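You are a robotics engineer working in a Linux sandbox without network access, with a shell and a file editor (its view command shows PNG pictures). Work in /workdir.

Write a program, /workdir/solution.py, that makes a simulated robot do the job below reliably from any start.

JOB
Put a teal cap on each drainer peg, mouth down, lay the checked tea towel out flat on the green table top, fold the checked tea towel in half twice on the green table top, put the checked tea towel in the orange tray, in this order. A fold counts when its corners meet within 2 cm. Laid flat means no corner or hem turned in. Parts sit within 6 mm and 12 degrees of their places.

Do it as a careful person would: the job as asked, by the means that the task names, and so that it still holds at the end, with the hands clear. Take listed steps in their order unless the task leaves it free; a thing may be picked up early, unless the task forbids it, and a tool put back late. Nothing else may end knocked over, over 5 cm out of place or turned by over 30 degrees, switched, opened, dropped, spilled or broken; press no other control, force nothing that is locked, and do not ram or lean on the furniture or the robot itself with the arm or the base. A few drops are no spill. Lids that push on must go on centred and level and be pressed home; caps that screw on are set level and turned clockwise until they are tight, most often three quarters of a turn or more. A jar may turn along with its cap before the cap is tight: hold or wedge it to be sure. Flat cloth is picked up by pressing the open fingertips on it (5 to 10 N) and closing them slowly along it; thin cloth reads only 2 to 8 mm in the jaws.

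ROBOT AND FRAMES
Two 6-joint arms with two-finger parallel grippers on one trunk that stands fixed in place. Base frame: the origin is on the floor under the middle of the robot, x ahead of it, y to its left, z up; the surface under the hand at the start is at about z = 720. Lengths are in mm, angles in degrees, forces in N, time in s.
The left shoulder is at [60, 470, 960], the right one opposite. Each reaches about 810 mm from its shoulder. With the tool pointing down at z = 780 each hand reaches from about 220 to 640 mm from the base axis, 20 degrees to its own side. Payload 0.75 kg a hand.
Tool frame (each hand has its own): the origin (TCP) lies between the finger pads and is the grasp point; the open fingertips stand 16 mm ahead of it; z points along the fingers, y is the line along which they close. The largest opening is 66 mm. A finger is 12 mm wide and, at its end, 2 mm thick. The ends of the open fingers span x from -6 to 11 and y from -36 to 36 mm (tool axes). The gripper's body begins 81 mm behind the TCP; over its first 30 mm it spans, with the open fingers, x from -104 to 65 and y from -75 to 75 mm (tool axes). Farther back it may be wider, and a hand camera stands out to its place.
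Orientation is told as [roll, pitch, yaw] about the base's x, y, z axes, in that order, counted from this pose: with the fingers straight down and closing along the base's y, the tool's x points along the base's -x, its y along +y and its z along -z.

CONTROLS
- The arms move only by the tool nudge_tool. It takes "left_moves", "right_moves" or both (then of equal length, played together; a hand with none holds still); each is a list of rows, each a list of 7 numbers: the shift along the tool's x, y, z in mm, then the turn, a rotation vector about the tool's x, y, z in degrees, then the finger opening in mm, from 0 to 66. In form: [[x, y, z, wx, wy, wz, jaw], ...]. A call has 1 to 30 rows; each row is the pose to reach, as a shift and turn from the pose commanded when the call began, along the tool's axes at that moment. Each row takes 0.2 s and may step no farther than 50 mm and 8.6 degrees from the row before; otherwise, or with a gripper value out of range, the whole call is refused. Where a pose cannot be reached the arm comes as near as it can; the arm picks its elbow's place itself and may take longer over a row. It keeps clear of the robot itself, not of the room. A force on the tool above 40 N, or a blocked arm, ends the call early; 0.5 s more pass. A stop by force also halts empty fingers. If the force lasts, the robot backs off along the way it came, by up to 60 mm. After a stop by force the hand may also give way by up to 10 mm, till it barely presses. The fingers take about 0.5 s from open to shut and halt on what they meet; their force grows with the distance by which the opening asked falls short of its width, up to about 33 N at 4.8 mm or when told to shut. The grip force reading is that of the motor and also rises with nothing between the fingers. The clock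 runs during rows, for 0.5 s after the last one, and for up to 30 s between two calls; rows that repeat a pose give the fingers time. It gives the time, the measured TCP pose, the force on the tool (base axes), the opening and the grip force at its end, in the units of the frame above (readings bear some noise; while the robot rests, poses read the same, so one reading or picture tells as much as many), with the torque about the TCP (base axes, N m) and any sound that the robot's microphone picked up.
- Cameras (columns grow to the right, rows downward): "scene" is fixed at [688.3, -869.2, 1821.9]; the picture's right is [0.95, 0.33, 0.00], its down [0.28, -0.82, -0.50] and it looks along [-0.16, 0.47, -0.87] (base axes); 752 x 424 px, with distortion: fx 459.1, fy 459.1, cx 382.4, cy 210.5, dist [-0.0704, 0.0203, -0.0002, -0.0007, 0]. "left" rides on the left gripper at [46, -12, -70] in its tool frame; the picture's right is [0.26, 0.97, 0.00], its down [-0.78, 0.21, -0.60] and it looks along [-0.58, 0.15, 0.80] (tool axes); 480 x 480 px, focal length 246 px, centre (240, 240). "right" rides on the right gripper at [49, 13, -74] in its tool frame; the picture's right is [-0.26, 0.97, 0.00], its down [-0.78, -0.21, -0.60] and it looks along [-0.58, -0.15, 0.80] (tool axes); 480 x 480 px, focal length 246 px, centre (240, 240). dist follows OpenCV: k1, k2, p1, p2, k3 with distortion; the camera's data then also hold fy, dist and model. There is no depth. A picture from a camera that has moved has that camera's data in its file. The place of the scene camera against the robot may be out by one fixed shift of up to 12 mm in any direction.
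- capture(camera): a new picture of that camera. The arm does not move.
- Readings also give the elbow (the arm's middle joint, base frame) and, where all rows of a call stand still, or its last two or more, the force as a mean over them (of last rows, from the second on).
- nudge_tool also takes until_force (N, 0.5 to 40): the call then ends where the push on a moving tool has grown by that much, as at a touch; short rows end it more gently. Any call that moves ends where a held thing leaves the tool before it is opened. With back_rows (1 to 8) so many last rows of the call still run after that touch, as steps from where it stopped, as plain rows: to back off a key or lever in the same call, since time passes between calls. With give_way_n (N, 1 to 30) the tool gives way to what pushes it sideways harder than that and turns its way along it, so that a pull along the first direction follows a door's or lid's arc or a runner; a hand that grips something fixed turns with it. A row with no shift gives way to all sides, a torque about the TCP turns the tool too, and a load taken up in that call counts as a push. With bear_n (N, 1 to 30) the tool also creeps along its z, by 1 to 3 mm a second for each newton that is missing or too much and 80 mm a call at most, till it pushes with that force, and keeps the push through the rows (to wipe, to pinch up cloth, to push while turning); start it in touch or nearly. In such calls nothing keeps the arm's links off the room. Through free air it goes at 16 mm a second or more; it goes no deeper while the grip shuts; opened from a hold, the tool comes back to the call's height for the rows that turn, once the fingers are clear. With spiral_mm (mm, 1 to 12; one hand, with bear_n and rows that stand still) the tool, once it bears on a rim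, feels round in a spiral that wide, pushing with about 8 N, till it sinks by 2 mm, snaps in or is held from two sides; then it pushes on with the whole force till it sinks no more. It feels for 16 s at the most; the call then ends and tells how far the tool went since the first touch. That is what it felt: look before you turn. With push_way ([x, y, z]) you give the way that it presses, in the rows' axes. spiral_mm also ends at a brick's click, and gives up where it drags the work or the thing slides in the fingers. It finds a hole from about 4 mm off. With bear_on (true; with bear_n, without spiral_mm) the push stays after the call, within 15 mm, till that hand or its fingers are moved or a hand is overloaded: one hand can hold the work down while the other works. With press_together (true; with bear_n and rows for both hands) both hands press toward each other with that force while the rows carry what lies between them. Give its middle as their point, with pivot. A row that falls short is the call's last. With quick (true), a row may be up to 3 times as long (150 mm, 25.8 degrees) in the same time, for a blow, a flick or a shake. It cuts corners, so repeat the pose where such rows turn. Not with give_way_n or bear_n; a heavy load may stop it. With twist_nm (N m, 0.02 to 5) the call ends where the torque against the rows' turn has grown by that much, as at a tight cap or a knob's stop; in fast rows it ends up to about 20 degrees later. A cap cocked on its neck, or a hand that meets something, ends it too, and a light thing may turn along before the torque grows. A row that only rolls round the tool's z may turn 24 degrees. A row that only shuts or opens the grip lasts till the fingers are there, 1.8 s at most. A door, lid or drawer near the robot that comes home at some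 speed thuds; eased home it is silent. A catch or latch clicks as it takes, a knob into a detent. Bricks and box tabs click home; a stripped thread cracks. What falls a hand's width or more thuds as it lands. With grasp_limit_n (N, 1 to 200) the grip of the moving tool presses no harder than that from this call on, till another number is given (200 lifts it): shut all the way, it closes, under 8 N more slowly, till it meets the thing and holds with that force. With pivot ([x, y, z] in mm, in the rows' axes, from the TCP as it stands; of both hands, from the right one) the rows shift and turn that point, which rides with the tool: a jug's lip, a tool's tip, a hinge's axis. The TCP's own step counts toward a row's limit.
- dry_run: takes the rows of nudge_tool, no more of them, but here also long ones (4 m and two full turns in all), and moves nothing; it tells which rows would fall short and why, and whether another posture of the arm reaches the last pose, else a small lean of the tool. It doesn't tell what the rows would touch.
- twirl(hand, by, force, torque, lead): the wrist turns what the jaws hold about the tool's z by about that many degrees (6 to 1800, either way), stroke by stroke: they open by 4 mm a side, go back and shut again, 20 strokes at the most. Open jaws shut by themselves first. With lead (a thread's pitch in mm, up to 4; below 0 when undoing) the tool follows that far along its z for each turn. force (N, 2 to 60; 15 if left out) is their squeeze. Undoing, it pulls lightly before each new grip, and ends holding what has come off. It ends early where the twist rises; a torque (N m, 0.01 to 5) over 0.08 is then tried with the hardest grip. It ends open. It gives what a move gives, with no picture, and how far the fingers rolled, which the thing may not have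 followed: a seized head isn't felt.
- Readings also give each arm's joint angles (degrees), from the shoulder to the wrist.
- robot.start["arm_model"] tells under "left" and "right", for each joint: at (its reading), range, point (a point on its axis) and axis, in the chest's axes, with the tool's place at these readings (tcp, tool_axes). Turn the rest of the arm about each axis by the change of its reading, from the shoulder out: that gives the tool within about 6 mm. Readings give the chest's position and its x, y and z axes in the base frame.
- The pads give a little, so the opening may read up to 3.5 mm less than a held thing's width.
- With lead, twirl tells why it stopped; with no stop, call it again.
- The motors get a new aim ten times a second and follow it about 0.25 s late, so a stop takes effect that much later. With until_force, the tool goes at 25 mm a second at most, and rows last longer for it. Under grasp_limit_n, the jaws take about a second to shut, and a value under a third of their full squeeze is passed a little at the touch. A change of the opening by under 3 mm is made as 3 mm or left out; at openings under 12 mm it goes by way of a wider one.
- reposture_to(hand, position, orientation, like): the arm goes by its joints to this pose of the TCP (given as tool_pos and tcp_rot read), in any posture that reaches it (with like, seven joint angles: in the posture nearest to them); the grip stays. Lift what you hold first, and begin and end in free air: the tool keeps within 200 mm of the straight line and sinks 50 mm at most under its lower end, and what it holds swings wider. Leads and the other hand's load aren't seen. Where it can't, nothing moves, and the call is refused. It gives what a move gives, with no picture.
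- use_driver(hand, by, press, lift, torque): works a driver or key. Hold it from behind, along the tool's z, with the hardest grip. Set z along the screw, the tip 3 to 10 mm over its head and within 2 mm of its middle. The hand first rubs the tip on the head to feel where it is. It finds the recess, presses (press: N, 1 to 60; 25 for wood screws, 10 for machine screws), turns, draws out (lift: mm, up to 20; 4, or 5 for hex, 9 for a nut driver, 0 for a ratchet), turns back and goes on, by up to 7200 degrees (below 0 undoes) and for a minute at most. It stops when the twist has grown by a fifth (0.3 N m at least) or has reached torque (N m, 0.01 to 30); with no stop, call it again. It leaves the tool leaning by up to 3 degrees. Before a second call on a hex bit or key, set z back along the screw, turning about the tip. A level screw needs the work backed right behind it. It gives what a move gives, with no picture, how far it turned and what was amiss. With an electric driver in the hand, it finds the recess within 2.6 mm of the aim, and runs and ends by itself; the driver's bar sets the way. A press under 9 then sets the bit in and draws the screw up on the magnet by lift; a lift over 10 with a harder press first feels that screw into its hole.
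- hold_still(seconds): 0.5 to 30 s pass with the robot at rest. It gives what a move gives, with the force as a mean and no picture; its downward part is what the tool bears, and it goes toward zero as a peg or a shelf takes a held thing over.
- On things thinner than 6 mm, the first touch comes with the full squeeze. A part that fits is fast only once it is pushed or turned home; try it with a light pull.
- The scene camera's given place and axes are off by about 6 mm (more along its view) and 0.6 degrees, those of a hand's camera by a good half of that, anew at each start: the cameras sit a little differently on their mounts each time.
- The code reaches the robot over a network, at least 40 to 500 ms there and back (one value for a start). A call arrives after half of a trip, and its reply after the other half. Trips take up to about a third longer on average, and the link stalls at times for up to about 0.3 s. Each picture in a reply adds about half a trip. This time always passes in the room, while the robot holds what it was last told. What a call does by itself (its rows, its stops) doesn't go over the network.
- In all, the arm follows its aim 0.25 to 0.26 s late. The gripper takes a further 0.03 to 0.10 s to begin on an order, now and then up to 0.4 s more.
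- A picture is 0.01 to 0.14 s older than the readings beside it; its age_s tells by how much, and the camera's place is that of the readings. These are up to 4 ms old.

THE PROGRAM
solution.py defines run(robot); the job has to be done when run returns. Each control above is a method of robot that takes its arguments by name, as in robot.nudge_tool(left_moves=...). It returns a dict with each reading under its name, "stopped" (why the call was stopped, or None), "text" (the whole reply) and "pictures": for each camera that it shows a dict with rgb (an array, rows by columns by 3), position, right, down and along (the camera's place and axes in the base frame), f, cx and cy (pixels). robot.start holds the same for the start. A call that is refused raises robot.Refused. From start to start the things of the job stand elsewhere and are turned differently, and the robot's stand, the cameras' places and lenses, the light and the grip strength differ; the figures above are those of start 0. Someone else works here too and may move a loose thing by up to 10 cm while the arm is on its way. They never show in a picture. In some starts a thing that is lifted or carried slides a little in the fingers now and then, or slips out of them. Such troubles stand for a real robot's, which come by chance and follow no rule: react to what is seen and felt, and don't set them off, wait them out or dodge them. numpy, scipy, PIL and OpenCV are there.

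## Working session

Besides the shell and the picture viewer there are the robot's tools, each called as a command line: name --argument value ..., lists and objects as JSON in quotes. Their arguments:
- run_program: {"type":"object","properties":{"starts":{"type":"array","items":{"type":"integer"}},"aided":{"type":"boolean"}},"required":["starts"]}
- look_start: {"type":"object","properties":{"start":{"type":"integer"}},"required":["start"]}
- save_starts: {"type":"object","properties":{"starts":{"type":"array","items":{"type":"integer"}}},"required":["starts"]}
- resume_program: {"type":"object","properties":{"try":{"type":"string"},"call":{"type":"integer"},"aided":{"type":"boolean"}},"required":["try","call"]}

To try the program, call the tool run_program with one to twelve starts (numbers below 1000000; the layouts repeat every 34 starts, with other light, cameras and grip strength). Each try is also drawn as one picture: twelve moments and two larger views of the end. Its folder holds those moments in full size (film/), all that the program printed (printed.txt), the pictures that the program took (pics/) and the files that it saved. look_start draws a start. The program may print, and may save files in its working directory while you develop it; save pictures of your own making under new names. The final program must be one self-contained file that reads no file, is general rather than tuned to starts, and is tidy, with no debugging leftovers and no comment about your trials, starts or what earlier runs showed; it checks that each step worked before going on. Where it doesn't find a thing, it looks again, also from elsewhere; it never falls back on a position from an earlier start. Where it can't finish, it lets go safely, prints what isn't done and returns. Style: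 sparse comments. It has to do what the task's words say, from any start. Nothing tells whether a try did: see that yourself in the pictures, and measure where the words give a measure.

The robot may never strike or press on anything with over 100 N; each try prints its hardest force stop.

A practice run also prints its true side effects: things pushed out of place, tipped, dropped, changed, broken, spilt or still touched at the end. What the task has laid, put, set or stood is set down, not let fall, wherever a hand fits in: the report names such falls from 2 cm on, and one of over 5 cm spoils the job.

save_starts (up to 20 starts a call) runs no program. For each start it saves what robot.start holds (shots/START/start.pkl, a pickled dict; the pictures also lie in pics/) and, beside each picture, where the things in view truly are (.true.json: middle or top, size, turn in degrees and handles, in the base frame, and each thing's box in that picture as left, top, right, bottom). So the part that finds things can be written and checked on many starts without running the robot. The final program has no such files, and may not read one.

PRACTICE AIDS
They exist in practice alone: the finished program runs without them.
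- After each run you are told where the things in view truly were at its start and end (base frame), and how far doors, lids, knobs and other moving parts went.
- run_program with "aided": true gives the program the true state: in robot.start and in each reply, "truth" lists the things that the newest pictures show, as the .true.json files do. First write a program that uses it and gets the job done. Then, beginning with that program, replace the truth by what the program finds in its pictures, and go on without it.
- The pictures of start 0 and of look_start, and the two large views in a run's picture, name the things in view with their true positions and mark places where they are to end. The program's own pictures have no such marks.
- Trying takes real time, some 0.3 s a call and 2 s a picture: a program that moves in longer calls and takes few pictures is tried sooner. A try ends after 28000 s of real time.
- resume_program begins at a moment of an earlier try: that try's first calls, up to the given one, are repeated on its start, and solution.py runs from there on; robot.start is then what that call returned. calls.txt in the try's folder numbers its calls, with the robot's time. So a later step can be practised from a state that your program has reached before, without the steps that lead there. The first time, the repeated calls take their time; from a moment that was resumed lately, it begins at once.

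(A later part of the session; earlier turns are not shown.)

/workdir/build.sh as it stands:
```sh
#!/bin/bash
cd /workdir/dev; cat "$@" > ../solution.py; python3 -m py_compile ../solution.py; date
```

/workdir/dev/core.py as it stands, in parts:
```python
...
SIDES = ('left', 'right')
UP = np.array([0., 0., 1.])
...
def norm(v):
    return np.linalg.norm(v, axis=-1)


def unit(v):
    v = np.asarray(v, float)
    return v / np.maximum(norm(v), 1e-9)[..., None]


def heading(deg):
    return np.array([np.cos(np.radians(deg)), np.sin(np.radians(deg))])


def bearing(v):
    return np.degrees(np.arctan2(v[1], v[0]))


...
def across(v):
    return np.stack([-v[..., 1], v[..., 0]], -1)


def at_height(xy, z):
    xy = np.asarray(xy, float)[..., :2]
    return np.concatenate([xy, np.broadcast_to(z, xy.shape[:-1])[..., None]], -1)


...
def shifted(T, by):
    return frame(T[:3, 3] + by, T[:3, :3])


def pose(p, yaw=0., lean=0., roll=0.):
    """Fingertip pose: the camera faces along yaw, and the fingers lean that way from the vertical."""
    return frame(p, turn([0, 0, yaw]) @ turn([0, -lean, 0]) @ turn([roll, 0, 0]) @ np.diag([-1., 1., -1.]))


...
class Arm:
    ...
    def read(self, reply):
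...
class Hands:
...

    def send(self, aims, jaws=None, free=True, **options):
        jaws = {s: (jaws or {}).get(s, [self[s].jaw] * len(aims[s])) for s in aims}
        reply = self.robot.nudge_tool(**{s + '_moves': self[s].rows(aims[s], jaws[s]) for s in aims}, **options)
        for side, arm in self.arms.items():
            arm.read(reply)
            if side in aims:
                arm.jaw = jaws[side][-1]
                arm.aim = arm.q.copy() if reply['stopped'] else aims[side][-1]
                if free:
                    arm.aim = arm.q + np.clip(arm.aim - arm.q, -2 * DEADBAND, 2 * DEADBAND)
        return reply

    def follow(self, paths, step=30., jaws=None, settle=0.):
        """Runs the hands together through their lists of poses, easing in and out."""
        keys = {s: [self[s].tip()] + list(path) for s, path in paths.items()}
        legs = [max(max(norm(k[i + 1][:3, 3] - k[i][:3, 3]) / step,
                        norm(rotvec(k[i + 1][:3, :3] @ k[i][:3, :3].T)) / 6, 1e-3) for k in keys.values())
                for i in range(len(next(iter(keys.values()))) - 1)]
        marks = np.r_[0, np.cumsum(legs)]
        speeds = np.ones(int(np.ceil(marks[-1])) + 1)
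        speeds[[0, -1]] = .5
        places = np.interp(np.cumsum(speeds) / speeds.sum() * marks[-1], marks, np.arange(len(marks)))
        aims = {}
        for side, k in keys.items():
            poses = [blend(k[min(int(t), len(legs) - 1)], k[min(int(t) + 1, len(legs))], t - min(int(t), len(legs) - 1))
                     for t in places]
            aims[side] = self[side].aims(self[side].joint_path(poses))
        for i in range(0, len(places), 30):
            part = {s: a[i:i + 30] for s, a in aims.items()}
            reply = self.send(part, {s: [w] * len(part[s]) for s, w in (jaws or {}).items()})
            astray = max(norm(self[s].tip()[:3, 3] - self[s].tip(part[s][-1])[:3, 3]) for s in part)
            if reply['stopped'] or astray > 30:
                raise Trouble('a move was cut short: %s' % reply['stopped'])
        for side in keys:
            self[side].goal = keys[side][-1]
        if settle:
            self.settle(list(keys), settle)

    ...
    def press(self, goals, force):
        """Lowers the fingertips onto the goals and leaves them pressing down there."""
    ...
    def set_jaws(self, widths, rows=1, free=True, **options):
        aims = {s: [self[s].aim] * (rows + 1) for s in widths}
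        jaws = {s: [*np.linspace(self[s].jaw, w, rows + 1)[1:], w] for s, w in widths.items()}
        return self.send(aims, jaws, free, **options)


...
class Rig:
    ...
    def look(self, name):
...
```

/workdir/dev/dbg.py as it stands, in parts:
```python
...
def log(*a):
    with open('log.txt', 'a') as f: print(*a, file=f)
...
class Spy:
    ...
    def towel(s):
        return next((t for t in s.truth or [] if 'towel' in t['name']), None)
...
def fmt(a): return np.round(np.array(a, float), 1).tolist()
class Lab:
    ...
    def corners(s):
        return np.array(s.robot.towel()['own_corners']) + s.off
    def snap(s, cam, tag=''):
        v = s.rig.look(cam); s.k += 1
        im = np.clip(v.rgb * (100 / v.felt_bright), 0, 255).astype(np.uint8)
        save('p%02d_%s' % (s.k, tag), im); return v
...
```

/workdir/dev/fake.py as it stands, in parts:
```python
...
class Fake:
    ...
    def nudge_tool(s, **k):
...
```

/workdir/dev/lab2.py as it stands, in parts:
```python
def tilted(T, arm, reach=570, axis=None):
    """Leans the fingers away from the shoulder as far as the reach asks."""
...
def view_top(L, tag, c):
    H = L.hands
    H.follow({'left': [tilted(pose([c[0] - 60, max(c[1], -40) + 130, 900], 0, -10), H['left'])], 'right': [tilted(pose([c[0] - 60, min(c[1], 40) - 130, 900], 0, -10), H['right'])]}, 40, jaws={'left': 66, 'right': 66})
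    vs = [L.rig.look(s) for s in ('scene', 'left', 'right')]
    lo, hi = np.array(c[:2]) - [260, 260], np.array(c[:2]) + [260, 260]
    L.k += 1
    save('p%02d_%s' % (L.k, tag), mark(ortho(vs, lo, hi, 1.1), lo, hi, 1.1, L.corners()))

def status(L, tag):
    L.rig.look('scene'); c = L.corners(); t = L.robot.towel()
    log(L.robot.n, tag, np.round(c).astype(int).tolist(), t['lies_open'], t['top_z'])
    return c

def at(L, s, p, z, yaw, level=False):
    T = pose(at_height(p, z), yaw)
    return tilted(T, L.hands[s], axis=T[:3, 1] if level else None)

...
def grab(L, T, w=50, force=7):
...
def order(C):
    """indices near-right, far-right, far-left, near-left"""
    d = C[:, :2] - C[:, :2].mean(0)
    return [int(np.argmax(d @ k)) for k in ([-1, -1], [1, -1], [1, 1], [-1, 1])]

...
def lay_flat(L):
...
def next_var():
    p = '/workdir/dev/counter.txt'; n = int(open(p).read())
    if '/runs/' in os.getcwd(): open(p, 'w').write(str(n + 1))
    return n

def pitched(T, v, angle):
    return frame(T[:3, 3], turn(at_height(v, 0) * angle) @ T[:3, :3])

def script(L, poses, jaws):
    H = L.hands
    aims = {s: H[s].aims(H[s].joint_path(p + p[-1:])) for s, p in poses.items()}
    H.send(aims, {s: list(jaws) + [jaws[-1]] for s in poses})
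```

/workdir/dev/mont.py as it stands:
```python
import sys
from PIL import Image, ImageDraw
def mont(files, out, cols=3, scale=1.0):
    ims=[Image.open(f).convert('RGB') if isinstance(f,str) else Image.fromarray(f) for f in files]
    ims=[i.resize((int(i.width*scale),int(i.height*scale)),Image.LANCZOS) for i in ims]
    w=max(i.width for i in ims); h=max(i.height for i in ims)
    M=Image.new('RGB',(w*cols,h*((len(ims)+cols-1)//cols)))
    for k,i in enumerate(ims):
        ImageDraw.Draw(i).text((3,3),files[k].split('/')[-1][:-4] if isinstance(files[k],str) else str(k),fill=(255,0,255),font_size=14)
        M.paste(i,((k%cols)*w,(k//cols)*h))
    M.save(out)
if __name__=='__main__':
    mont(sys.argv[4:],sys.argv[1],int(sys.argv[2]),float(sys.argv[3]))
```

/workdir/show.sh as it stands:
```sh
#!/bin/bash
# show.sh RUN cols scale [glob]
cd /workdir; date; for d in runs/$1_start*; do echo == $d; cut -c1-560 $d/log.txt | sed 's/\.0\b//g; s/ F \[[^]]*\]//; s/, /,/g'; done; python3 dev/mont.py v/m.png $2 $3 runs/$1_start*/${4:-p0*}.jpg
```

```bash
cd /workdir
cat > dev/e11.py <<'E'

def drape(L, P, Y, way, length, end, h0, lean=25, w=40, tag=''):
    """P: side -> offset from the crease's middle; end: where the crease's middle ends; way: direction of travel"""
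    H = L.hands; ax = -across(way)
    T = lambda s, d, z, t=0: pitched(pose(at_height(end + P[s] - d * way, 720 + z), Y[s]), ax, -t)
    H.follow({s: [T(s, length + 55, h0)] for s in P}, 20); status(L, 'hang' + tag)
    H.follow({s: [T(s, d, z, t) for d, z, t in [(length + 35, length - 5, 0), (length - 35, length - 45, 0), (20, 35, lean), (0, 14, lean)]] for s in P}, 15)
    status(L, 'down' + tag)
    ts = np.linspace(0, 1, 9)[1:]; js = ts * w
    script(L, {s: [T(s, -w / 2 * t, 14 + j / 2 * np.sin(np.radians(lean)), lean) for t, j in zip(ts, js)] for s in P}, js)
    H.follow({s: [T(s, -w / 2 - 25, 80, lean / 2)] for s in P}, 15)

@guarded
def run(robot):
    L = Lab(robot); H = L.hands
    C = lay_flat(L); var = next_var(); L.k = 10
    NR, FR, FL, NL = order(C)
    w, b = [(44, 75)][0]
    log('VARIANT', w, b)
    mr, ml = (C[NR, :2] + C[FR, :2]) / 2, (C[NL, :2] + C[FL, :2]) / 2
    v = unit(ml - mr); u = -across(v)
    sg = {'right': 1, 'left': -1}
    P = {'right': mr + b * v, 'left': ml - b * v}
    Y = {s: bearing(u) + sg[s] * 90 for s in SIDES}
    grab(L, {s: at(L, s, P[s], 722, Y[s], 1) for s in SIDES}, w)
    H.follow({s: [at(L, s, P[s], z, Y[s], 1) for z in (760, 910)] for s in SIDES}, 15)
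    half = norm(P['left'] - P['right']) / 2 - 1
    drape(L, {s: -sg[s] * half * heading(90) for s in SIDES}, {s: sg[s] * 90 for s in SIDES}, heading(180), 150, np.array([315, 70]), 190)
    C = status(L, 'fold1'); log('   gaps', fmt(C[NR] - C[FR]), fmt(C[NL] - C[FL]))
    view_top(L, 'fold1', np.array([400, 70]))
    H.follow({'right': [pose([330, -400, 900], 0)]})
    mr, ml = (C[NR, :2] + C[FR, :2]) / 2, (C[NL, :2] + C[FL, :2]) / 2
    v = unit(ml - mr); u = -across(v); m = (mr + ml) / 2 - 75 * u
    grab(L, {'left': at(L, 'left', m, 723, bearing(u), 1)}, 56)
    H.follow({'left': [at(L, 'left', m, z, bearing(u), 1) for z in (760, 985)]}, 15)
    drape(L, {'left': np.zeros(2)}, {'left': 0}, heading(-90), 215, np.array([360, 25]), 265, 0, tag='2')
    C = status(L, 'fold2'); log('   gaps', fmt(C - C.mean(0)))
    view_top(L, 'fold2', np.array([400, 70]))
E
./build.sh core.py dbg.py lab2.py e11.py && python3 dev/fake.py 012_start12 52 20
```

```text
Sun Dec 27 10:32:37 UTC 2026
21 start0 [[230, 41, 637], [606, -51, 722], [681, 257, 721], [230, 348, 712]] 0.97 726.0
   pull right [489.3, -0.4] [53.7, -112.8]
   slid right [-10.3, 11.8, -1.0]
30 start1 [[230, 15, 644], [616, -69, 722], [682, 241, 721], [231, 323, 715]] 0.97 726.0
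   pull right [504.9, -23.1] [49.5, -89.2]
   slid right [-2.6, 1.5, 0.5]
37 start2 [[214, -84, 696], [661, -154, 722], [718, 157, 721], [263, 227, 721]] 1.0 724.0
   slid right [4.9, -3.4, 0.5]
   slid left [1.4, 3.1, 3.0]
48 turned [[299, 235, 721], [310, -219, 722], [625, -218, 721], [615, 238, 721]] 1.0 723.0
---- live from call 53
VARIANT 44 75
   shut [2.3, 2.3]
 in SIDES}, heading(180), 150, np.array([315, 70]), 190) | File "/workdir/solution.py", line 853, in drape | H.follow({s: [T(s, length + 55, h0)] for s in P}, 20); status(L, 'hang' + tag) | File "/workdir/solution.py", line 264, in follow | aims[side] = self[side].aims(self[side].joint_path(poses)) | File "/workdir/solution.py", line 203, in joint_path | raise Trouble('the %s hand cannot reach %s' % (self.side, T[:3, 3].round())) | <run_path>.Trouble: the right hand cannot reach [515. -88. 911.]
```

```bash
cd /workdir && python3 - <<'E'
s=open('dev/e11.py').read()
s=s.replace("T = lambda s, d, z, t=0: pitched(pose(at_height(end + P[s] - d * way, 720 + z), Y[s]), ax, -t)","T = lambda s, d, z, t=0: tilted(pitched(pose(at_height(end + P[s] - d * way, 720 + z), Y[s]), ax, -t), H[s], axis=at_height(way, 0))")
open('dev/e11.py','w').write(s)
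E
./build.sh core.py dbg.py lab2.py e11.py && python3 dev/fake.py 012_start12 52 12
```

```text
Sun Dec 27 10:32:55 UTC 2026
---- live from call 53
VARIANT 44 75
   shut [2.3, 2.3]
63 hang [[299, 235, 721], [310, -219, 722], [625, -218, 721], [615, 238, 721]] 1.0 723.0
65 down [[299, 235, 721], [310, -219, 722], [625, -218, 721], [615, 238, 721]] 1.0 723.0
68 fold1 [[299, 235, 721], [310, -219, 722], [625, -218, 721], [615, 238, 721]] 1.0 723.0
   gaps [-315.0, -1.0, 1.0] [-316.0, -3.0, 0.0]
   shut [2.3]
80 hang2 [[299, 235, 721], [310, -219, 722], [625, -218, 721], [615, 238, 721]] 1.0 723.0
82 down2 [[299, 235, 721], [310, -219, 722], [625, -218, 721], [615, 238, 721]] 1.0 723.0
85 fold2 [[299, 235, 721], [310, -219, 722], [625, -218, 721], [615, 238, 721]] 1.0 723.0
   gaps [[-163.2, 226.0, -0.2], [-152.2, -228.0, 0.8], [162.8, -227.0, -0.2], [152.8, 229.0, -0.2]]
```

resume_program --try "012_start12" --call 52 --aided true

```text
start 12: the program ran to its end; ended at 193 s after 37 calls; force stops 0; side effects: none; picture: runs/015_start12/film.png
truly, at the start (base frame, mm): teal bottle cap middle [335.0, -518.0, 734.0], turned -90.0 degrees; teal bottle cap middle [325.0, -459.0, 734.0], turned -40.0 degrees; teal bottle cap middle [335.0, -400.0, 734.0], turned 10.0 degrees; teal bottle cap middle [325.0, -341.0, 734.0], turned 60.0 degrees; teal bottle cap middle [335.0, -282.0, 734.0], turned 110.0 degrees; checked tea towel middle [426.0, 154.0, 718.0], its own corners [[233.0, 44.0, 637.0], [609.0, -48.0, 722.0], [684.0, 260.0, 721.0], [233.0, 351.0, 712.0]], 97% lying open; green table top top [548.0, -200.0, 720.0], turned -90.0 degrees; orange tray top [613.0, -400.0, 724.0], turned 0.0 degrees; draining board middle [378.0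, -400.0, 724.0], turned 0.0 degrees; cap drainer middle [420.0, -400.0, 746.0], turned 0.0 degrees; orange tray middle [613.0, -400.0, 735.0], turned 0.0 degrees; folded yellow t-shirt middle [471.0, -688.0, 751.0], turned -89.0 degrees; folded yellow t-shirt middle [469.0, -685.0, 730.0], turned -91.0 degrees
truly, at the end (base frame, mm): teal bottle cap middle [335.0, -518.0, 734.0], turned -90.0 degrees; teal bottle cap middle [325.0, -459.0, 734.0], turned -40.0 degrees; teal bottle cap middle [335.0, -400.0, 734.0], turned 10.0 degrees; teal bottle cap middle [325.0, -341.0, 734.0], turned 60.0 degrees; teal bottle cap middle [335.0, -282.0, 734.0], turned 110.0 degrees; checked tea towel middle [364.0, 119.0, 725.0], its own corners [[436.0, 210.0, 724.0], [422.0, 262.0, 729.0], [436.0, 251.0, 721.0], [445.0, 190.0, 725.0]], 29% lying open; green table top top [548.0, -200.0, 720.0], turned -90.0 degrees; orange tray top [613.0, -400.0, 724.0], turned 0.0 degrees; cap drainer middle [420.0, -400.0, 746.0], turned 0.0 degrees; draining board middle [378.0, -400.0, 724.0], turned 0.0 degrees; orange tray middle [613.0, -400.0, 735.0], turned 0.0 degrees
```

```bash
cd /workdir && ./show.sh 015 2 1 'p1*' | tail -14
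```

```text
48 turned [[299,235,721],[310,-219,722],[625,-218,721],[615,238,721]] 1 723
---- live from call 53
VARIANT 44 75
   shut [2,2]
63 hang [[509,299,765],[515,-57,767],[530,-146,774],[517,277,761]] 0.12 932
65 down [[455,303,721],[453,-51,721],[444,-165,721],[461,284,721]] 0.48 749
   !! 66 nudge_tool ["right hand out of reach,approached as far as the arm can: row 8 (row 8: the arm would meet the robot's body; short by 5 mm and 0 degrees)"]
68 fold1 [[455,303,721],[453,-51,721],[444,-165,721],[461,284,721]] 0.5 743
   gaps [9,114,0] [-6,19,0]
   shut [3.2]
80 hang2 [[419,303,790],[413,303,739],[418,284,738],[416,304,809]] 0.07 1000
82 down2 [[433,207,724],[419,259,729],[433,248,721],[442,187,725]] 0.27 773
85 fold2 [[433,207,724],[419,259,729],[433,248,721],[442,187,725]] 0.29 762
   gaps [[1.2,-18.2,-0.8],[-12.8,33.8,4.2],[1.2,22.8,-3.8],[10.2,-38.2,0.2]]
```

View /workdir/v/m.png

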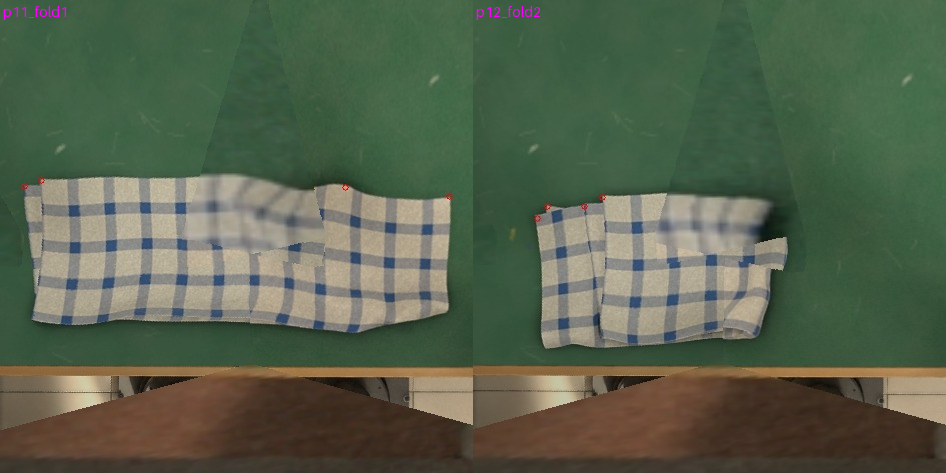

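View /workdir/runs/015_start12/film.png

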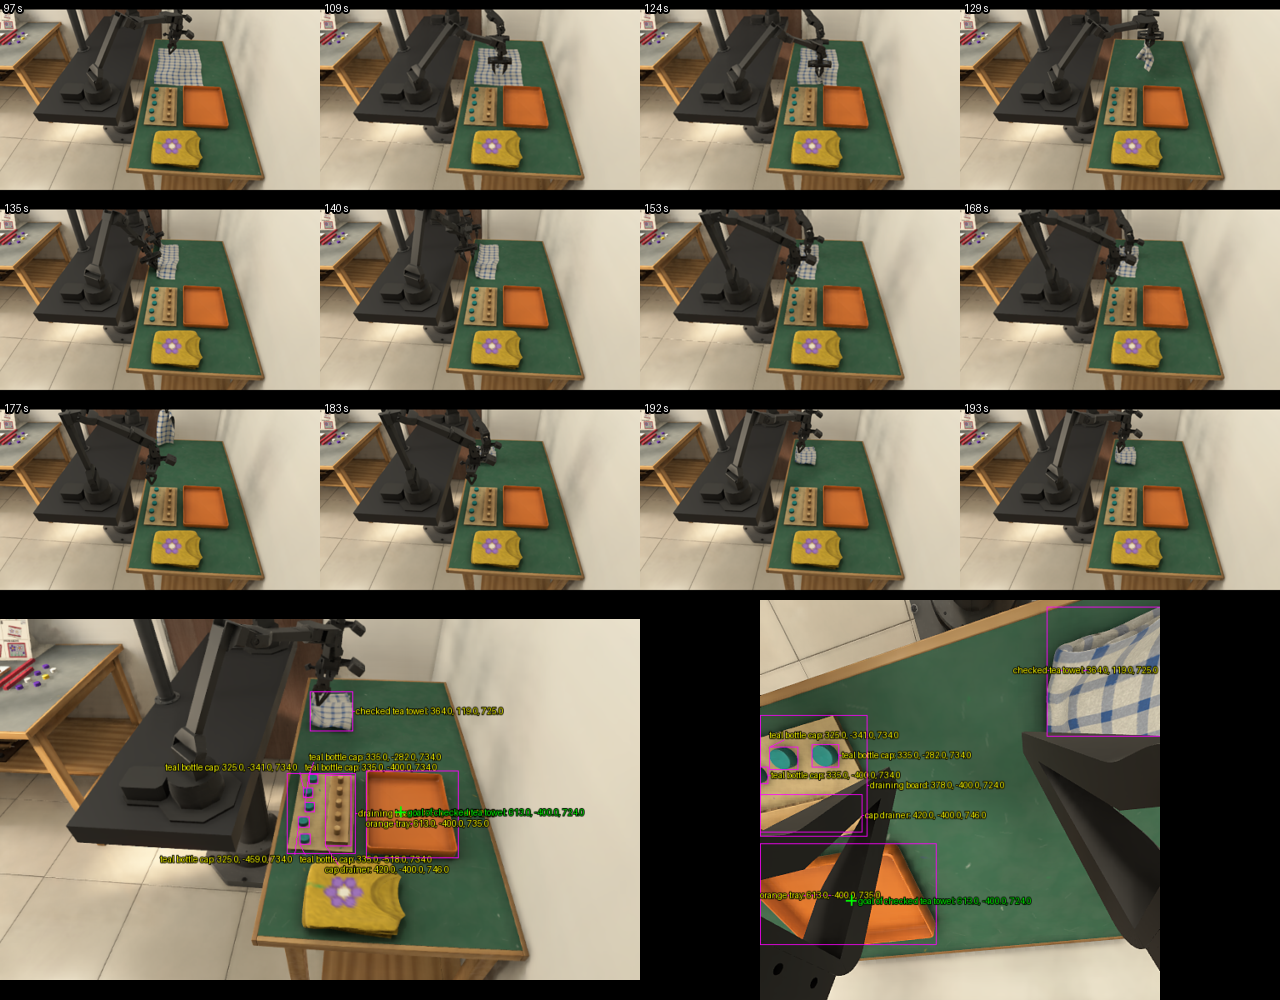

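```bash
cd /workdir && ls runs/015_start12/pics runs/015_start12/film | head -60; cat dev/mont.py
```

```text
runs/015_start12/film:
00_97s.png
01_109s.png
02_124s.png
03_129s.png
04_135s.png
05_140s.png
06_153s.png
07_168s.png
08_177s.png
09_183s.png
10_192s.png
11_193s.png

runs/015_start12/pics:
067_right.json
067_right.png
081_scene.json
081_scene.png
083_scene.json
083_scene.png
086_scene.json
086_scene.png
088_scene.json
088_scene.png
089_left.json
089_left.png
090_right.json
090_right.png
100_scene.json
100_scene.png
102_scene.json
102_scene.png
105_scene.json
105_scene.png
107_scene.json
107_scene.png
108_left.json
108_left.png
109_right.json
109_right.png
import sys
from PIL import Image, ImageDraw
def mont(files, out, cols=3, scale=1.0):
    ims=[Image.open(f).convert('RGB') if isinstance(f,str) else Image.fromarray(f) for f in files]
    ims=[i.resize((int(i.width*scale),int(i.height*scale)),Image.LANCZOS) for i in ims]
    w=max(i.width for i in ims); h=max(i.height for i in ims)
    M=Image.new('RGB',(w*cols,h*((len(ims)+cols-1)//cols)))
    for k,i in enumerate(ims):
        ImageDraw.Draw(i).text((3,3),files[k].split('/')[-1][:-4] if isinstance(files[k],str) else str(k),fill=(255,0,255),font_size=14)
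        M.paste(i,((k%cols)*w,(k//cols)*h))
    M.save(out)
if __name__=='__main__':
    mont(sys.argv[4:],sys.argv[1],int(sys.argv[2]),float(sys.argv[3]))
```

```bash
cd /workdir && cat > dev/crop.py <<'E'
import sys, cv2, numpy as np
sys.path.insert(0,'/workdir/dev')
from mont import mont
x0,y0,x1,y1,sc,cols=map(int,sys.argv[1:7])
mont([cv2.resize(cv2.imread(f)[y0:y1,x0:x1,::-1],None,fx=sc,fy=sc,interpolation=cv2.INTER_CUBIC) for f in sys.argv[7:]],'/workdir/v/m.png',cols)
E
python3 dev/crop.py 330 0 520 190 3 2 runs/015_start12/pics/{081,083,100,102}_scene.png
```

```text
(no output)
```

View /workdir/v/m.png

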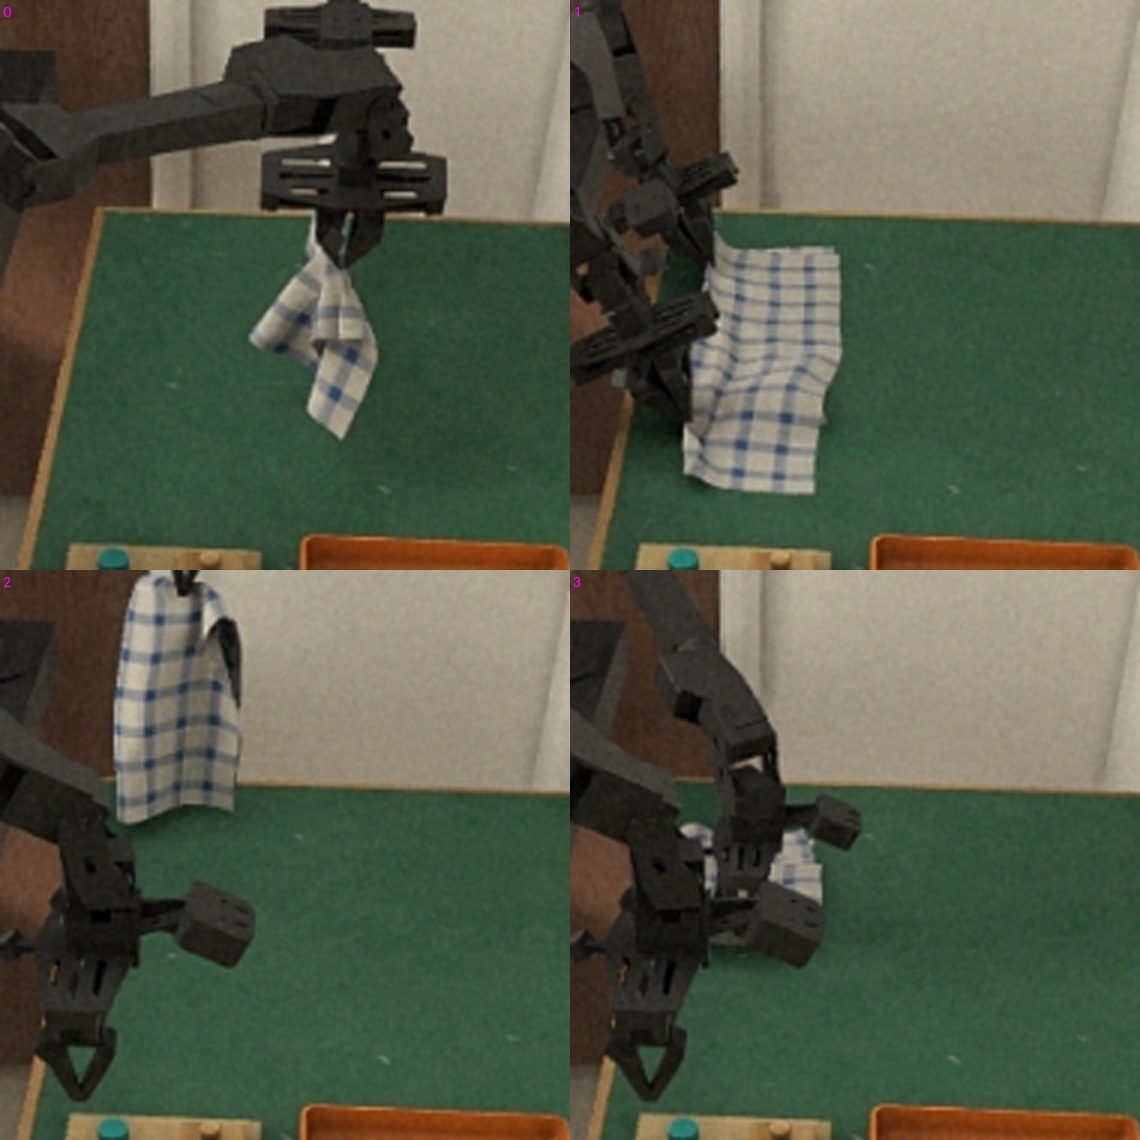

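```bash
cd /workdir && python3 - <<'E'
s=open('dev/e11.py').read()
s=s.replace("[(44, 75)][0]","[(44, 22)][0]").replace("/ 2 - 1\n","/ 2 + 1.5\n").replace("np.array([315, 70])","np.array([330, 70])").replace("150, np.array","150, np.array")
s=s.replace("    H.follow({'right': [pose([330, -400, 900], 0)]})\n    mr","    H.follow({'right': [pose([330, -400, 900], 0)]})\n    mr")
open('dev/e11.py','w').write(s)
E
./build.sh core.py dbg.py lab2.py e11.py && python3 dev/fake.py 012_start12 52 3
```

```text
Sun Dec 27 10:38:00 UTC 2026
83 down2 [[299, 235, 721], [310, -219, 722], [625, -218, 721], [615, 238, 721]] 1.0 723.0
86 fold2 [[299, 235, 721], [310, -219, 722], [625, -218, 721], [615, 238, 721]] 1.0 723.0
   gaps [[-163.2, 226.0, -0.2], [-152.2, -228.0, 0.8], [162.8, -227.0, -0.2], [152.8, 229.0, -0.2]]
```

resume_program --try "012_start12" --call 52 --aided true

```text
start 12: the program ran to its end; ended at 200 s after 38 calls; force stops 0; side effects: none; picture: runs/016_start12/film.png
truly, at the start (base frame, mm): teal bottle cap middle [335.0, -518.0, 734.0], turned -90.0 degrees; teal bottle cap middle [325.0, -459.0, 734.0], turned -40.0 degrees; teal bottle cap middle [335.0, -400.0, 734.0], turned 10.0 degrees; teal bottle cap middle [325.0, -341.0, 734.0], turned 60.0 degrees; teal bottle cap middle [335.0, -282.0, 734.0], turned 110.0 degrees; checked tea towel middle [426.0, 154.0, 718.0], its own corners [[233.0, 44.0, 637.0], [609.0, -48.0, 722.0], [684.0, 260.0, 721.0], [233.0, 351.0, 712.0]], 97% lying open; green table top top [548.0, -200.0, 720.0], turned -90.0 degrees; orange tray top [613.0, -400.0, 724.0], turned 0.0 degrees; draining board middle [378.0, -400.0, 724.0], turned 0.0 degrees; cap drainer middle [420.0,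 -400.0, 746.0], turned 0.0 degrees; orange tray middle [613.0, -400.0, 735.0], turned 0.0 degrees; folded yellow t-shirt middle [471.0, -688.0, 751.0], turned -89.0 degrees; folded yellow t-shirt middle [469.0, -685.0, 730.0], turned -91.0 degrees
truly, at the end (base frame, mm): teal bottle cap middle [335.0, -518.0, 734.0], turned -90.0 degrees; teal bottle cap middle [325.0, -459.0, 734.0], turned -40.0 degrees; teal bottle cap middle [335.0, -400.0, 734.0], turned 10.0 degrees; teal bottle cap middle [325.0, -341.0, 734.0], turned 60.0 degrees; teal bottle cap middle [335.0, -282.0, 734.0], turned 110.0 degrees; checked tea towel middle [349.0, 151.0, 733.0], its own corners [[304.0, 303.0, 721.0], [349.0, 185.0, 721.0], [412.0, 236.0, 721.0], [346.0, 242.0, 723.0]], 25% lying open; green table top top [548.0, -200.0, 720.0], turned -90.0 degrees; orange tray top [613.0, -400.0, 724.0], turned 0.0 degrees; cap drainer middle [420.0, -400.0, 746.0], turned 0.0 degrees; draining board middle [378.0, -400.0, 724.0], turned 0.0 degrees; orange tray middle [613.0, -400.0, 735.0], turned 0.0 degrees
```

```bash
cd /workdir && ./show.sh 016 2 1 'p1*' | tail -12
```

```text
---- live from call 53
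VARIANT 44 22
   shut [3.6,4.1]
60 hang [[526,303,769],[511,-157,783],[551,-156,774],[528,291,768]] 0.12 931
62 down [[468,304,721],[468,-159,721],[472,-170,722],[475,291,723]] 0.52 750
65 fold1 [[469,304,721],[468,-159,721],[472,-170,721],[474,291,723]] 0.53 737
   gaps [-4,11,0] [-5,13,-2]
   shut [2.4]
81 hang2 [[328,317,721],[345,229,721],[408,299,768],[343,303,771]] 0.11 1000
83 down2 [[301,299,721],[346,182,721],[409,233,721],[342,237,724]] 0.23 764
86 fold2 [[301,300,721],[346,182,721],[409,233,721],[343,239,723]] 0.25 762
   gaps [[-48.8,61.5,-0.5],[-3.8,-56.5,-0.5],[59.2,-5.5,-0.5],[-6.8,0.5,1.5]]
```

View /workdir/v/m.png

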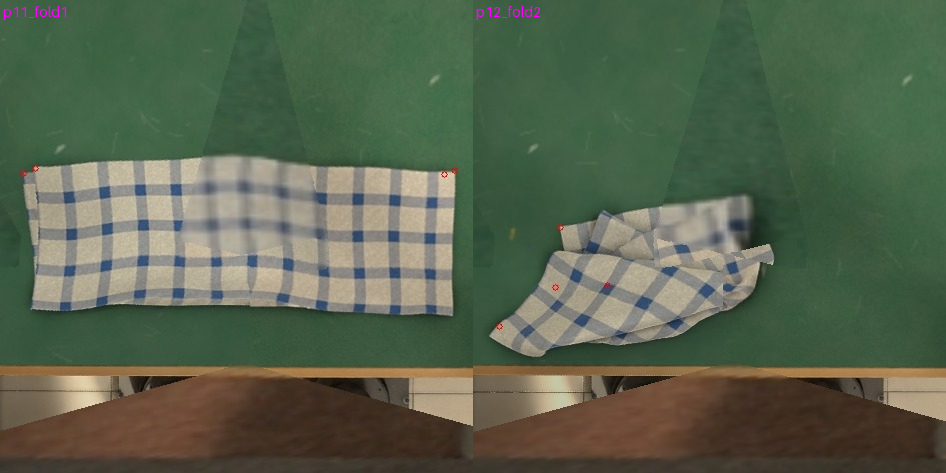

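```bash
cd /workdir
grep -n "" runs/016_start12/calls.txt | sed -n '1,3p;80,95p' | cut -c1-120
python3 - <<'E'
s=open('/workdir/dev/e11.py').read()
head=s[:s.index("    H.follow({'right': [pose([330, -400, 900], 0)]})")]
tail='''    H.follow({'right': [pose([330, -400, 900], 0)]})
    for w, force, rows, lean, off, dy in [(56, 15, 12, 0, 75, 0), (56, 3, 12, 0, 75, 60), (56, 10, 1, 0, 75, 120), (56, 10, 12, 30, 75, 30), (56, 10, 12, 0, 120, 90), (66, 25, 14, 0, 75, -30)]:
        mr, ml = (C[NR, :2] + C[FR, :2]) / 2, (C[NL, :2] + C[FL, :2]) / 2
        v = unit(ml - mr); u = -across(v); m = (mr + ml) / 2 - off * u + dy * v
        T = pose(at_height(m, 723), bearing(u), lean)
        H.follow({'left': [shifted(T, 50 * UP), shifted(T, 26 * UP)]}, jaws={'left': w})
        for _ in range(3):
            H.press({'left': T}, force); F = H['left'].force
            if not H.set_jaws({'left': 0}, rows, free=False)['stopped']: break
            H['left'].jaw = min(H['left'].width, 66)
        H['left'].jaw = 0
        L.rig.look('scene'); D = L.corners()
        log((w, force, rows, lean, off, dy), 'F', fmt(F), 'width', H['left'].width, 'top', L.robot.towel()['top_z'], 'moved', fmt((D - C)[[NR, FR, NL, FL], 1]))
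        L.snap('left', 'pinch')
        H.set_jaws({'left': w}, 8, free=False)
        H.follow({'left': [shifted(T, 50 * UP)]}, 15)
        C = status(L, 'after')
'''
open('/workdir/dev/e12.py','w').write(head+tail)
E
echo "016_start12 69" > dev/resume.txt; python3 - <<'E'
import pickle
f=open('/workdir/runs/016_start12/rec.pkl','rb'); i=0
while True:
    try: r=pickle.load(f)
    except EOFError: break
    if 62<=i<=74: print(i,r[0],r[1].get('camera'),list(r[1].keys()), r[2].get('time_s'))
    i+=1
E
```

```text
1:1 2.5 s nudge_tool
2:2 2.8 s capture
3:3 3.3 s capture
80:80 183.6 s nudge_tool
81:81 183.8 s capture
82:82 190.3 s nudge_tool
83:83 190.6 s capture
84:84 193.3 s nudge_tool
85:85 195.3 s nudge_tool
86:86 195.6 s capture
87:87 198.5 s nudge_tool
88:88 198.8 s capture
89:89 199.2 s capture
90:90 199.7 s capture
62 capture scene ['camera'] None
63 nudge_tool None ['left_moves', 'right_moves'] 139.3
64 nudge_tool None ['left_moves', 'right_moves'] 141.3
65 capture scene ['camera'] None
66 nudge_tool None ['left_moves', 'right_moves'] 146.1
67 capture scene ['camera'] None
68 capture left ['camera'] None
69 capture right ['camera'] None
70 nudge_tool None ['right_moves'] 150.9
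71 nudge_tool None ['left_moves'] 153.6
72 nudge_tool None ['left_moves'] 154.8
73 nudge_tool None ['left_moves'] 155.9
74 nudge_tool None ['left_moves'] 157.2
```

```bash
cd /workdir && sed -n '65,71p' runs/016_start12/calls.txt; ./build.sh core.py dbg.py lab2.py e12.py && python3 dev/fake.py 016_start12 69 3
```

```text
65 141.6 s capture
66 146.1 s nudge_tool
67 146.4 s capture
68 146.8 s capture
69 147.3 s capture
70 150.9 s nudge_tool
71 153.6 s nudge_tool
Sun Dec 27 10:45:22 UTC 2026
110 after [[469, 304, 721], [468, -159, 721], [472, -170, 721], [474, 291, 723]] 0.53 737.0
(66, 25, 14, 0, 75, -30) F [-7.2, 6.1, -0.1] width 2.3 top 737.0 moved [0.0, 0.0, 0.0, 0.0]
118 after [[469, 304, 721], [468, -159, 721], [472, -170, 721], [474, 291, 723]] 0.53 737.0
```

resume_program --try "016_start12" --call 69 --aided true

```text
start 12: the program ran to its end; ended at 260 s after 50 calls; force stops 0; side effects: tea towel is still touched; picture: runs/017_start12/film.png
truly, at the start (base frame, mm): teal bottle cap middle [335.0, -518.0, 734.0], turned -90.0 degrees; teal bottle cap middle [325.0, -459.0, 734.0], turned -40.0 degrees; teal bottle cap middle [335.0, -400.0, 734.0], turned 10.0 degrees; teal bottle cap middle [325.0, -341.0, 734.0], turned 60.0 degrees; teal bottle cap middle [335.0, -282.0, 734.0], turned 110.0 degrees; checked tea towel middle [426.0, 154.0, 718.0], its own corners [[233.0, 44.0, 637.0], [609.0, -48.0, 722.0], [684.0, 260.0, 721.0], [233.0, 351.0, 712.0]], 97% lying open; green table top top [548.0, -200.0, 720.0], turned -90.0 degrees; orange tray top [613.0, -400.0, 724.0], turned 0.0 degrees; draining board middle [378.0, -400.0, 724.0], turned 0.0 degrees; cap drainer middle [420.0, -400.0, 746.0], turned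 0.0 degrees; orange tray middle [613.0, -400.0, 735.0], turned 0.0 degrees; folded yellow t-shirt middle [471.0, -688.0, 751.0], turned -89.0 degrees; folded yellow t-shirt middle [469.0, -685.0, 730.0], turned -91.0 degrees
truly, at the end (base frame, mm): teal bottle cap middle [335.0, -518.0, 734.0], turned -90.0 degrees; teal bottle cap middle [325.0, -459.0, 734.0], turned -40.0 degrees; teal bottle cap middle [335.0, -400.0, 734.0], turned 10.0 degrees; teal bottle cap middle [325.0, -341.0, 734.0], turned 60.0 degrees; teal bottle cap middle [335.0, -282.0, 734.0], turned 110.0 degrees; checked tea towel middle [399.0, 72.0, 724.0], its own corners [[470.0, 289.0, 721.0], [471.0, -136.0, 721.0], [476.0, -140.0, 722.0], [472.0, 272.0, 722.0]], 48% lying open; green table top top [548.0, -200.0, 720.0], turned -90.0 degrees; orange tray top [613.0, -400.0, 724.0], turned 0.0 degrees; draining board middle [378.0, -400.0, 724.0], turned 0.0 degrees; cap drainer middle [420.0, -400.0, 746.0], turned 0.0 degrees; orange tray middle [613.0, -400.0, 735.0], turned 0.0 degrees; folded yellow t-shirt middle [471.0, -688.0, 751.0], turned -89.0 degrees; folded yellow t-shirt middle [469.0, -685.0, 730.0], turned -91.0 degrees
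```

```bash
cd /workdir && ./show.sh 017 3 0.7 'p1*pinch*' | tail -14
```

```text
---- live from call 70
(56,15,12,0,75,0) width 9.5 top 763 moved [18,21,-25,-26]
78 after [[470,291,721],[471,-158,721],[477,-165,722],[475,278,723]] 0.51 741
(56,3,12,0,75,60) width 8.8 top 751 moved [8,8,-18,-20]
86 after [[473,288,721],[471,-150,721],[478,-157,722],[477,273,723]] 0.5 741
(56,10,1,0,75,120) width 7.7 top 752 moved [0,0,-16,-14]
94 after [[470,290,721],[471,-150,721],[478,-157,722],[471,276,723]] 0.5 743
   !! 97 nudge_tool ['stopped in row 8 (left hand): the held thing left the tool; the commanded pose is now the measured one']
(56,10,12,30,75,30) width 8.7 top 752 moved [10,10,-12,-13]
104 after [[470,280,721],[470,-142,721],[476,-148,722],[472,265,723]] 0.48 743
(56,10,12,0,120,90) width 4.8 top 751 moved [3,3,-2,-4]
112 after [[467,286,721],[467,-139,721],[473,-145,722],[469,269,722]] 0.47 745
(66,25,14,0,75,-30) width 9.9 top 751 moved [18,20,0,0]
```

View /workdir/v/m.png

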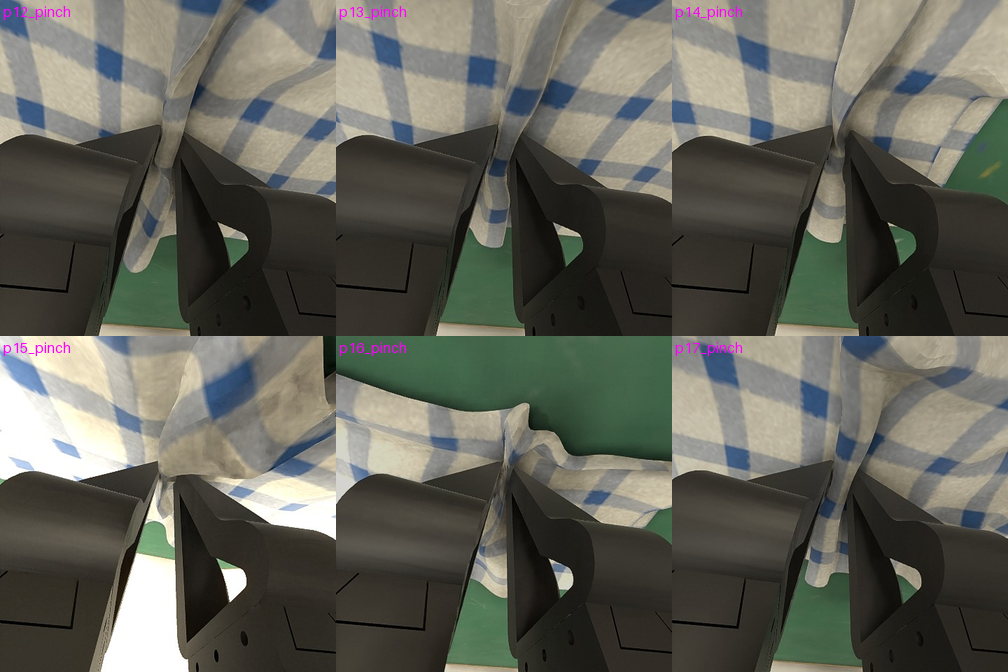

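```bash
cd /workdir
python3 - <<'E'
s=open('/workdir/dev/core.py').read()
old=s[s.index("    def send(self, aims"):s.index("        reply = self.robot.nudge_tool(")]
print(old)
s=s.replace("""        for i in range(0, len(places), 30):
            part = {s: a[i:i + 30] for s, a in aims.items()}""","""        ease = int(max(np.abs(a[0] - self[s].aim).max() for s, a in aims.items()) / 5)
        aims = {s: [*np.linspace(self[s].aim, a[0], ease + 2)[1:-1], *a] for s, a in aims.items()}
        for i in range(0, len(places) + ease, 30):
            part = {s: a[i:i + 30] for s, a in aims.items()}""")
open('/workdir/dev/core.py','w').write(s)
s=open('/workdir/dev/e11.py').read()
head=s[:s.index("    H.follow({'right': [pose([330, -400, 900], 0)]})")]
tail='''    H.follow({'right': [pose([330, -400, 900], 0)]})
    mr, ml = (C[NR, :2] + C[FR, :2]) / 2, (C[NL, :2] + C[FL, :2]) / 2
    v = unit(ml - mr); u = -across(v); m = (mr + ml) / 2 - 72 * u
    grab(L, {'left': at(L, 'left', m, 723, bearing(u), 1)}, 56, 15)
    H.follow({'left': [at(L, 'left', m, z, bearing(u), 1) for z in (760, 985)]}, 15)
    drape(L, {'left': np.zeros(2)}, {'left': 0}, heading(-90), 215, np.array([355, 15]), 265, 0, tag='2')
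    C = status(L, 'fold2'); log('   gaps', fmt(C - C.mean(0)))
    view_top(L, 'fold2', np.array([400, 70]))
    H.follow({'left': [pose([330, 400, 900], 0)]})
    m = np.array([355, 20])
    grab(L, {'right': at(L, 'right', m, 724, 0, 1)}, 60, 7); L.snap('right', 'crease')
    H.follow({'right': [at(L, 'right', m, z, 0, 1) for z in (760, 1010)]}, 15)
    tray = L.rig.table[:2] + [65, -200]
    drape(L, {'right': np.zeros(2)}, {'right': 0}, heading(-90), 215, tray - [0, 88], 290, 15, 30, tag='3')
    C = status(L, 'tray'); log('   gaps', fmt(C - C.mean(0)))
    H.follow({'right': [pose(at_height(tray - [120, 0], 930), 0, -5)]}, jaws={'right': 66}); L.snap('right', 'tray')
'''
open('/workdir/dev/e13.py','w').write(head+tail)
E
./build.sh core.py dbg.py lab2.py e13.py && python3 dev/fake.py 016_start12 69 3
```

```text
    def send(self, aims, jaws=None, free=True, **options):
        jaws = {s: (jaws or {}).get(s, [self[s].jaw] * len(aims[s])) for s in aims}

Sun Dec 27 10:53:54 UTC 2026
97 down3 [[469, 304, 721], [468, -159, 721], [472, -170, 721], [474, 291, 723]] 0.53 737.0
100 tray [[469, 304, 721], [468, -159, 721], [472, -170, 721], [474, 291, 723]] 0.53 737.0
   gaps [[-1.8, 237.5, -0.5], [-2.8, -225.5, -0.5], [1.2, -236.5, -0.5], [3.2, 224.5, 1.5]]
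```

resume_program --try "016_start12" --call 69 --aided true

```text
start 12: the program ran to its end; ended at 254 s after 37 calls; force stops 0; side effects: none; picture: runs/018_start12/film.png
truly, at the start (base frame, mm): teal bottle cap middle [335.0, -518.0, 734.0], turned -90.0 degrees; teal bottle cap middle [325.0, -459.0, 734.0], turned -40.0 degrees; teal bottle cap middle [335.0, -400.0, 734.0], turned 10.0 degrees; teal bottle cap middle [325.0, -341.0, 734.0], turned 60.0 degrees; teal bottle cap middle [335.0, -282.0, 734.0], turned 110.0 degrees; checked tea towel middle [426.0, 154.0, 718.0], its own corners [[233.0, 44.0, 637.0], [609.0, -48.0, 722.0], [684.0, 260.0, 721.0], [233.0, 351.0, 712.0]], 97% lying open; green table top top [548.0, -200.0, 720.0], turned -90.0 degrees; orange tray top [613.0, -400.0, 724.0], turned 0.0 degrees; draining board middle [378.0, -400.0, 724.0], turned 0.0 degrees; cap drainer middle [420.0, -400.0, 746.0], turned 0.0 degrees; orange tray middle [613.0, -400.0, 735.0], turned 0.0 degrees; folded yellow t-shirt middle [471.0, -688.0, 751.0], turned -89.0 degrees; folded yellow t-shirt middle [469.0, -685.0, 730.0], turned -91.0 degrees
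truly, at the end (base frame, mm): teal bottle cap middle [335.0, -518.0, 734.0], turned -90.0 degrees; teal bottle cap middle [325.0, -459.0, 734.0], turned -40.0 degrees; teal bottle cap middle [335.0, -400.0, 734.0], turned 10.0 degrees; teal bottle cap middle [325.0, -341.0, 734.0], turned 60.0 degrees; teal bottle cap middle [335.0, -282.0, 734.0], turned 110.0 degrees; checked tea towel middle [620.0, -420.0, 729.0], its own corners [[691.0, -301.0, 726.0], [693.0, -314.0, 727.0], [686.0, -302.0, 725.0], [689.0, -316.0, 730.0]], 26% lying open; green table top top [548.0, -200.0, 720.0], turned -90.0 degrees; orange tray top [613.0, -400.0, 724.0], turned 0.0 degrees; cap drainer middle [420.0, -400.0, 746.0], turned 0.0 degrees; orange tray middle [613.0, -400.0, 735.0], turned 0.0 degrees; draining board middle [378.0, -400.0, 724.0], turned 0.0 degrees; folded yellow t-shirt middle [471.0, -688.0, 751.0], turned -89.0 degrees; folded yellow t-shirt middle [469.0, -685.0, 730.0], turned -91.0 degrees
```

```bash
cd /workdir && ./show.sh 018 3 0.9 'p1[2-9]*' | tail -12
```

```text
   gaps [-4,11,0] [-5,13,-2]
---- live from call 70
   shut [3.6]
80 hang2 [[405,281,761],[408,281,772],[420,281,774],[394,307,778]] 0.07 1004
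82 down2 [[418,231,721],[417,215,723],[429,211,721],[422,219,726]] 0.25 765
85 fold2 [[418,231,721],[417,215,723],[429,211,721],[422,219,726]] 0.26 749
   gaps [[-3.5,12,-1.8],[-4.5,-4,0.2],[7.5,-8,-1.8],[0.5,0,3.2]]
   shut [7.1]
99 hang3 [[660,-142,853],[668,-164,849],[679,-183,834],[651,-146,859]] 0.08 1055
101 down3 [[686,-301,734],[688,-319,734],[683,-303,726],[684,-315,736]] 0.24 765
104 tray [[688,-304,726],[690,-317,727],[683,-305,725],[686,-319,730]] 0.26 752
   gaps [[1.2,7.2,-1],[3.2,-5.8,0],[-3.8,6.2,-2],[-0.8,-7.8,3]]
```

View /workdir/v/m.png

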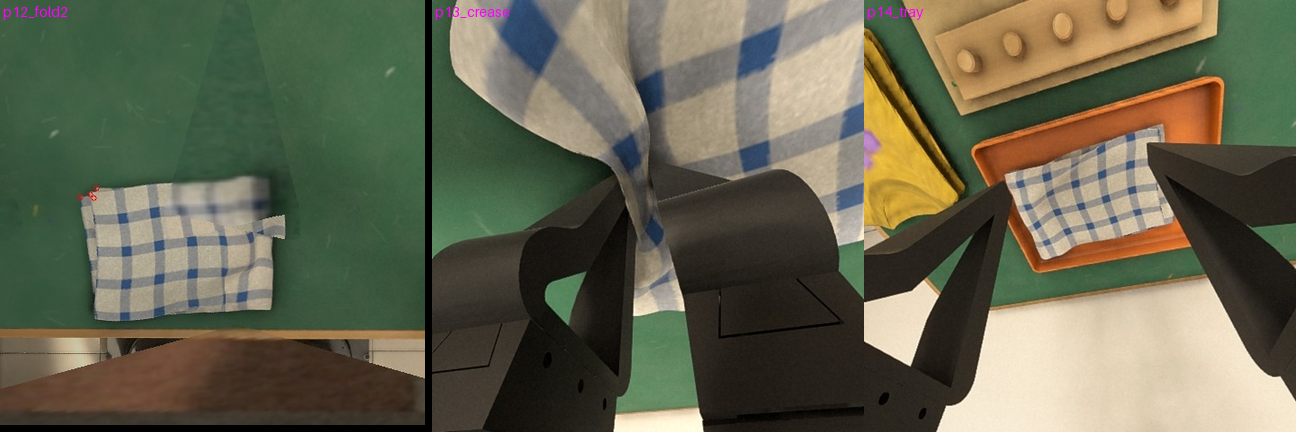

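```bash
cd /workdir
ls dev; for d in runs/004_start*; do echo $d; cut -c1-200 $d/log.txt | head -30; done | head -70; ls runs/004_start1
```

```text
base0.py
calib.pkl
calib2.py
calib_study.py
col.py
core.py
counter.txt
crop.py
dbg.py
e1.py
e10.py
e11.py
e12.py
e13.py
e2.py
e3.py
e4.py
e5.py
e6.py
e7.py
e8.py
e9.py
fake.py
fing.py
fing2.py
fric.py
fric2.py
lab2.py
mont.py
resume.txt
runs/004_start1
runs/004_start2
runs/004_start5
runs/004_start7
calls.txt
data.pkl
film
film.png
pics
printed.txt
solution.pycut: runs/004_start1/log.txt: No such file or directory
cut: runs/004_start2/log.txt: No such file or directory
cut: runs/004_start5/log.txt: No such file or directory
cut: runs/004_start7/log.txt: No such file or directory
```

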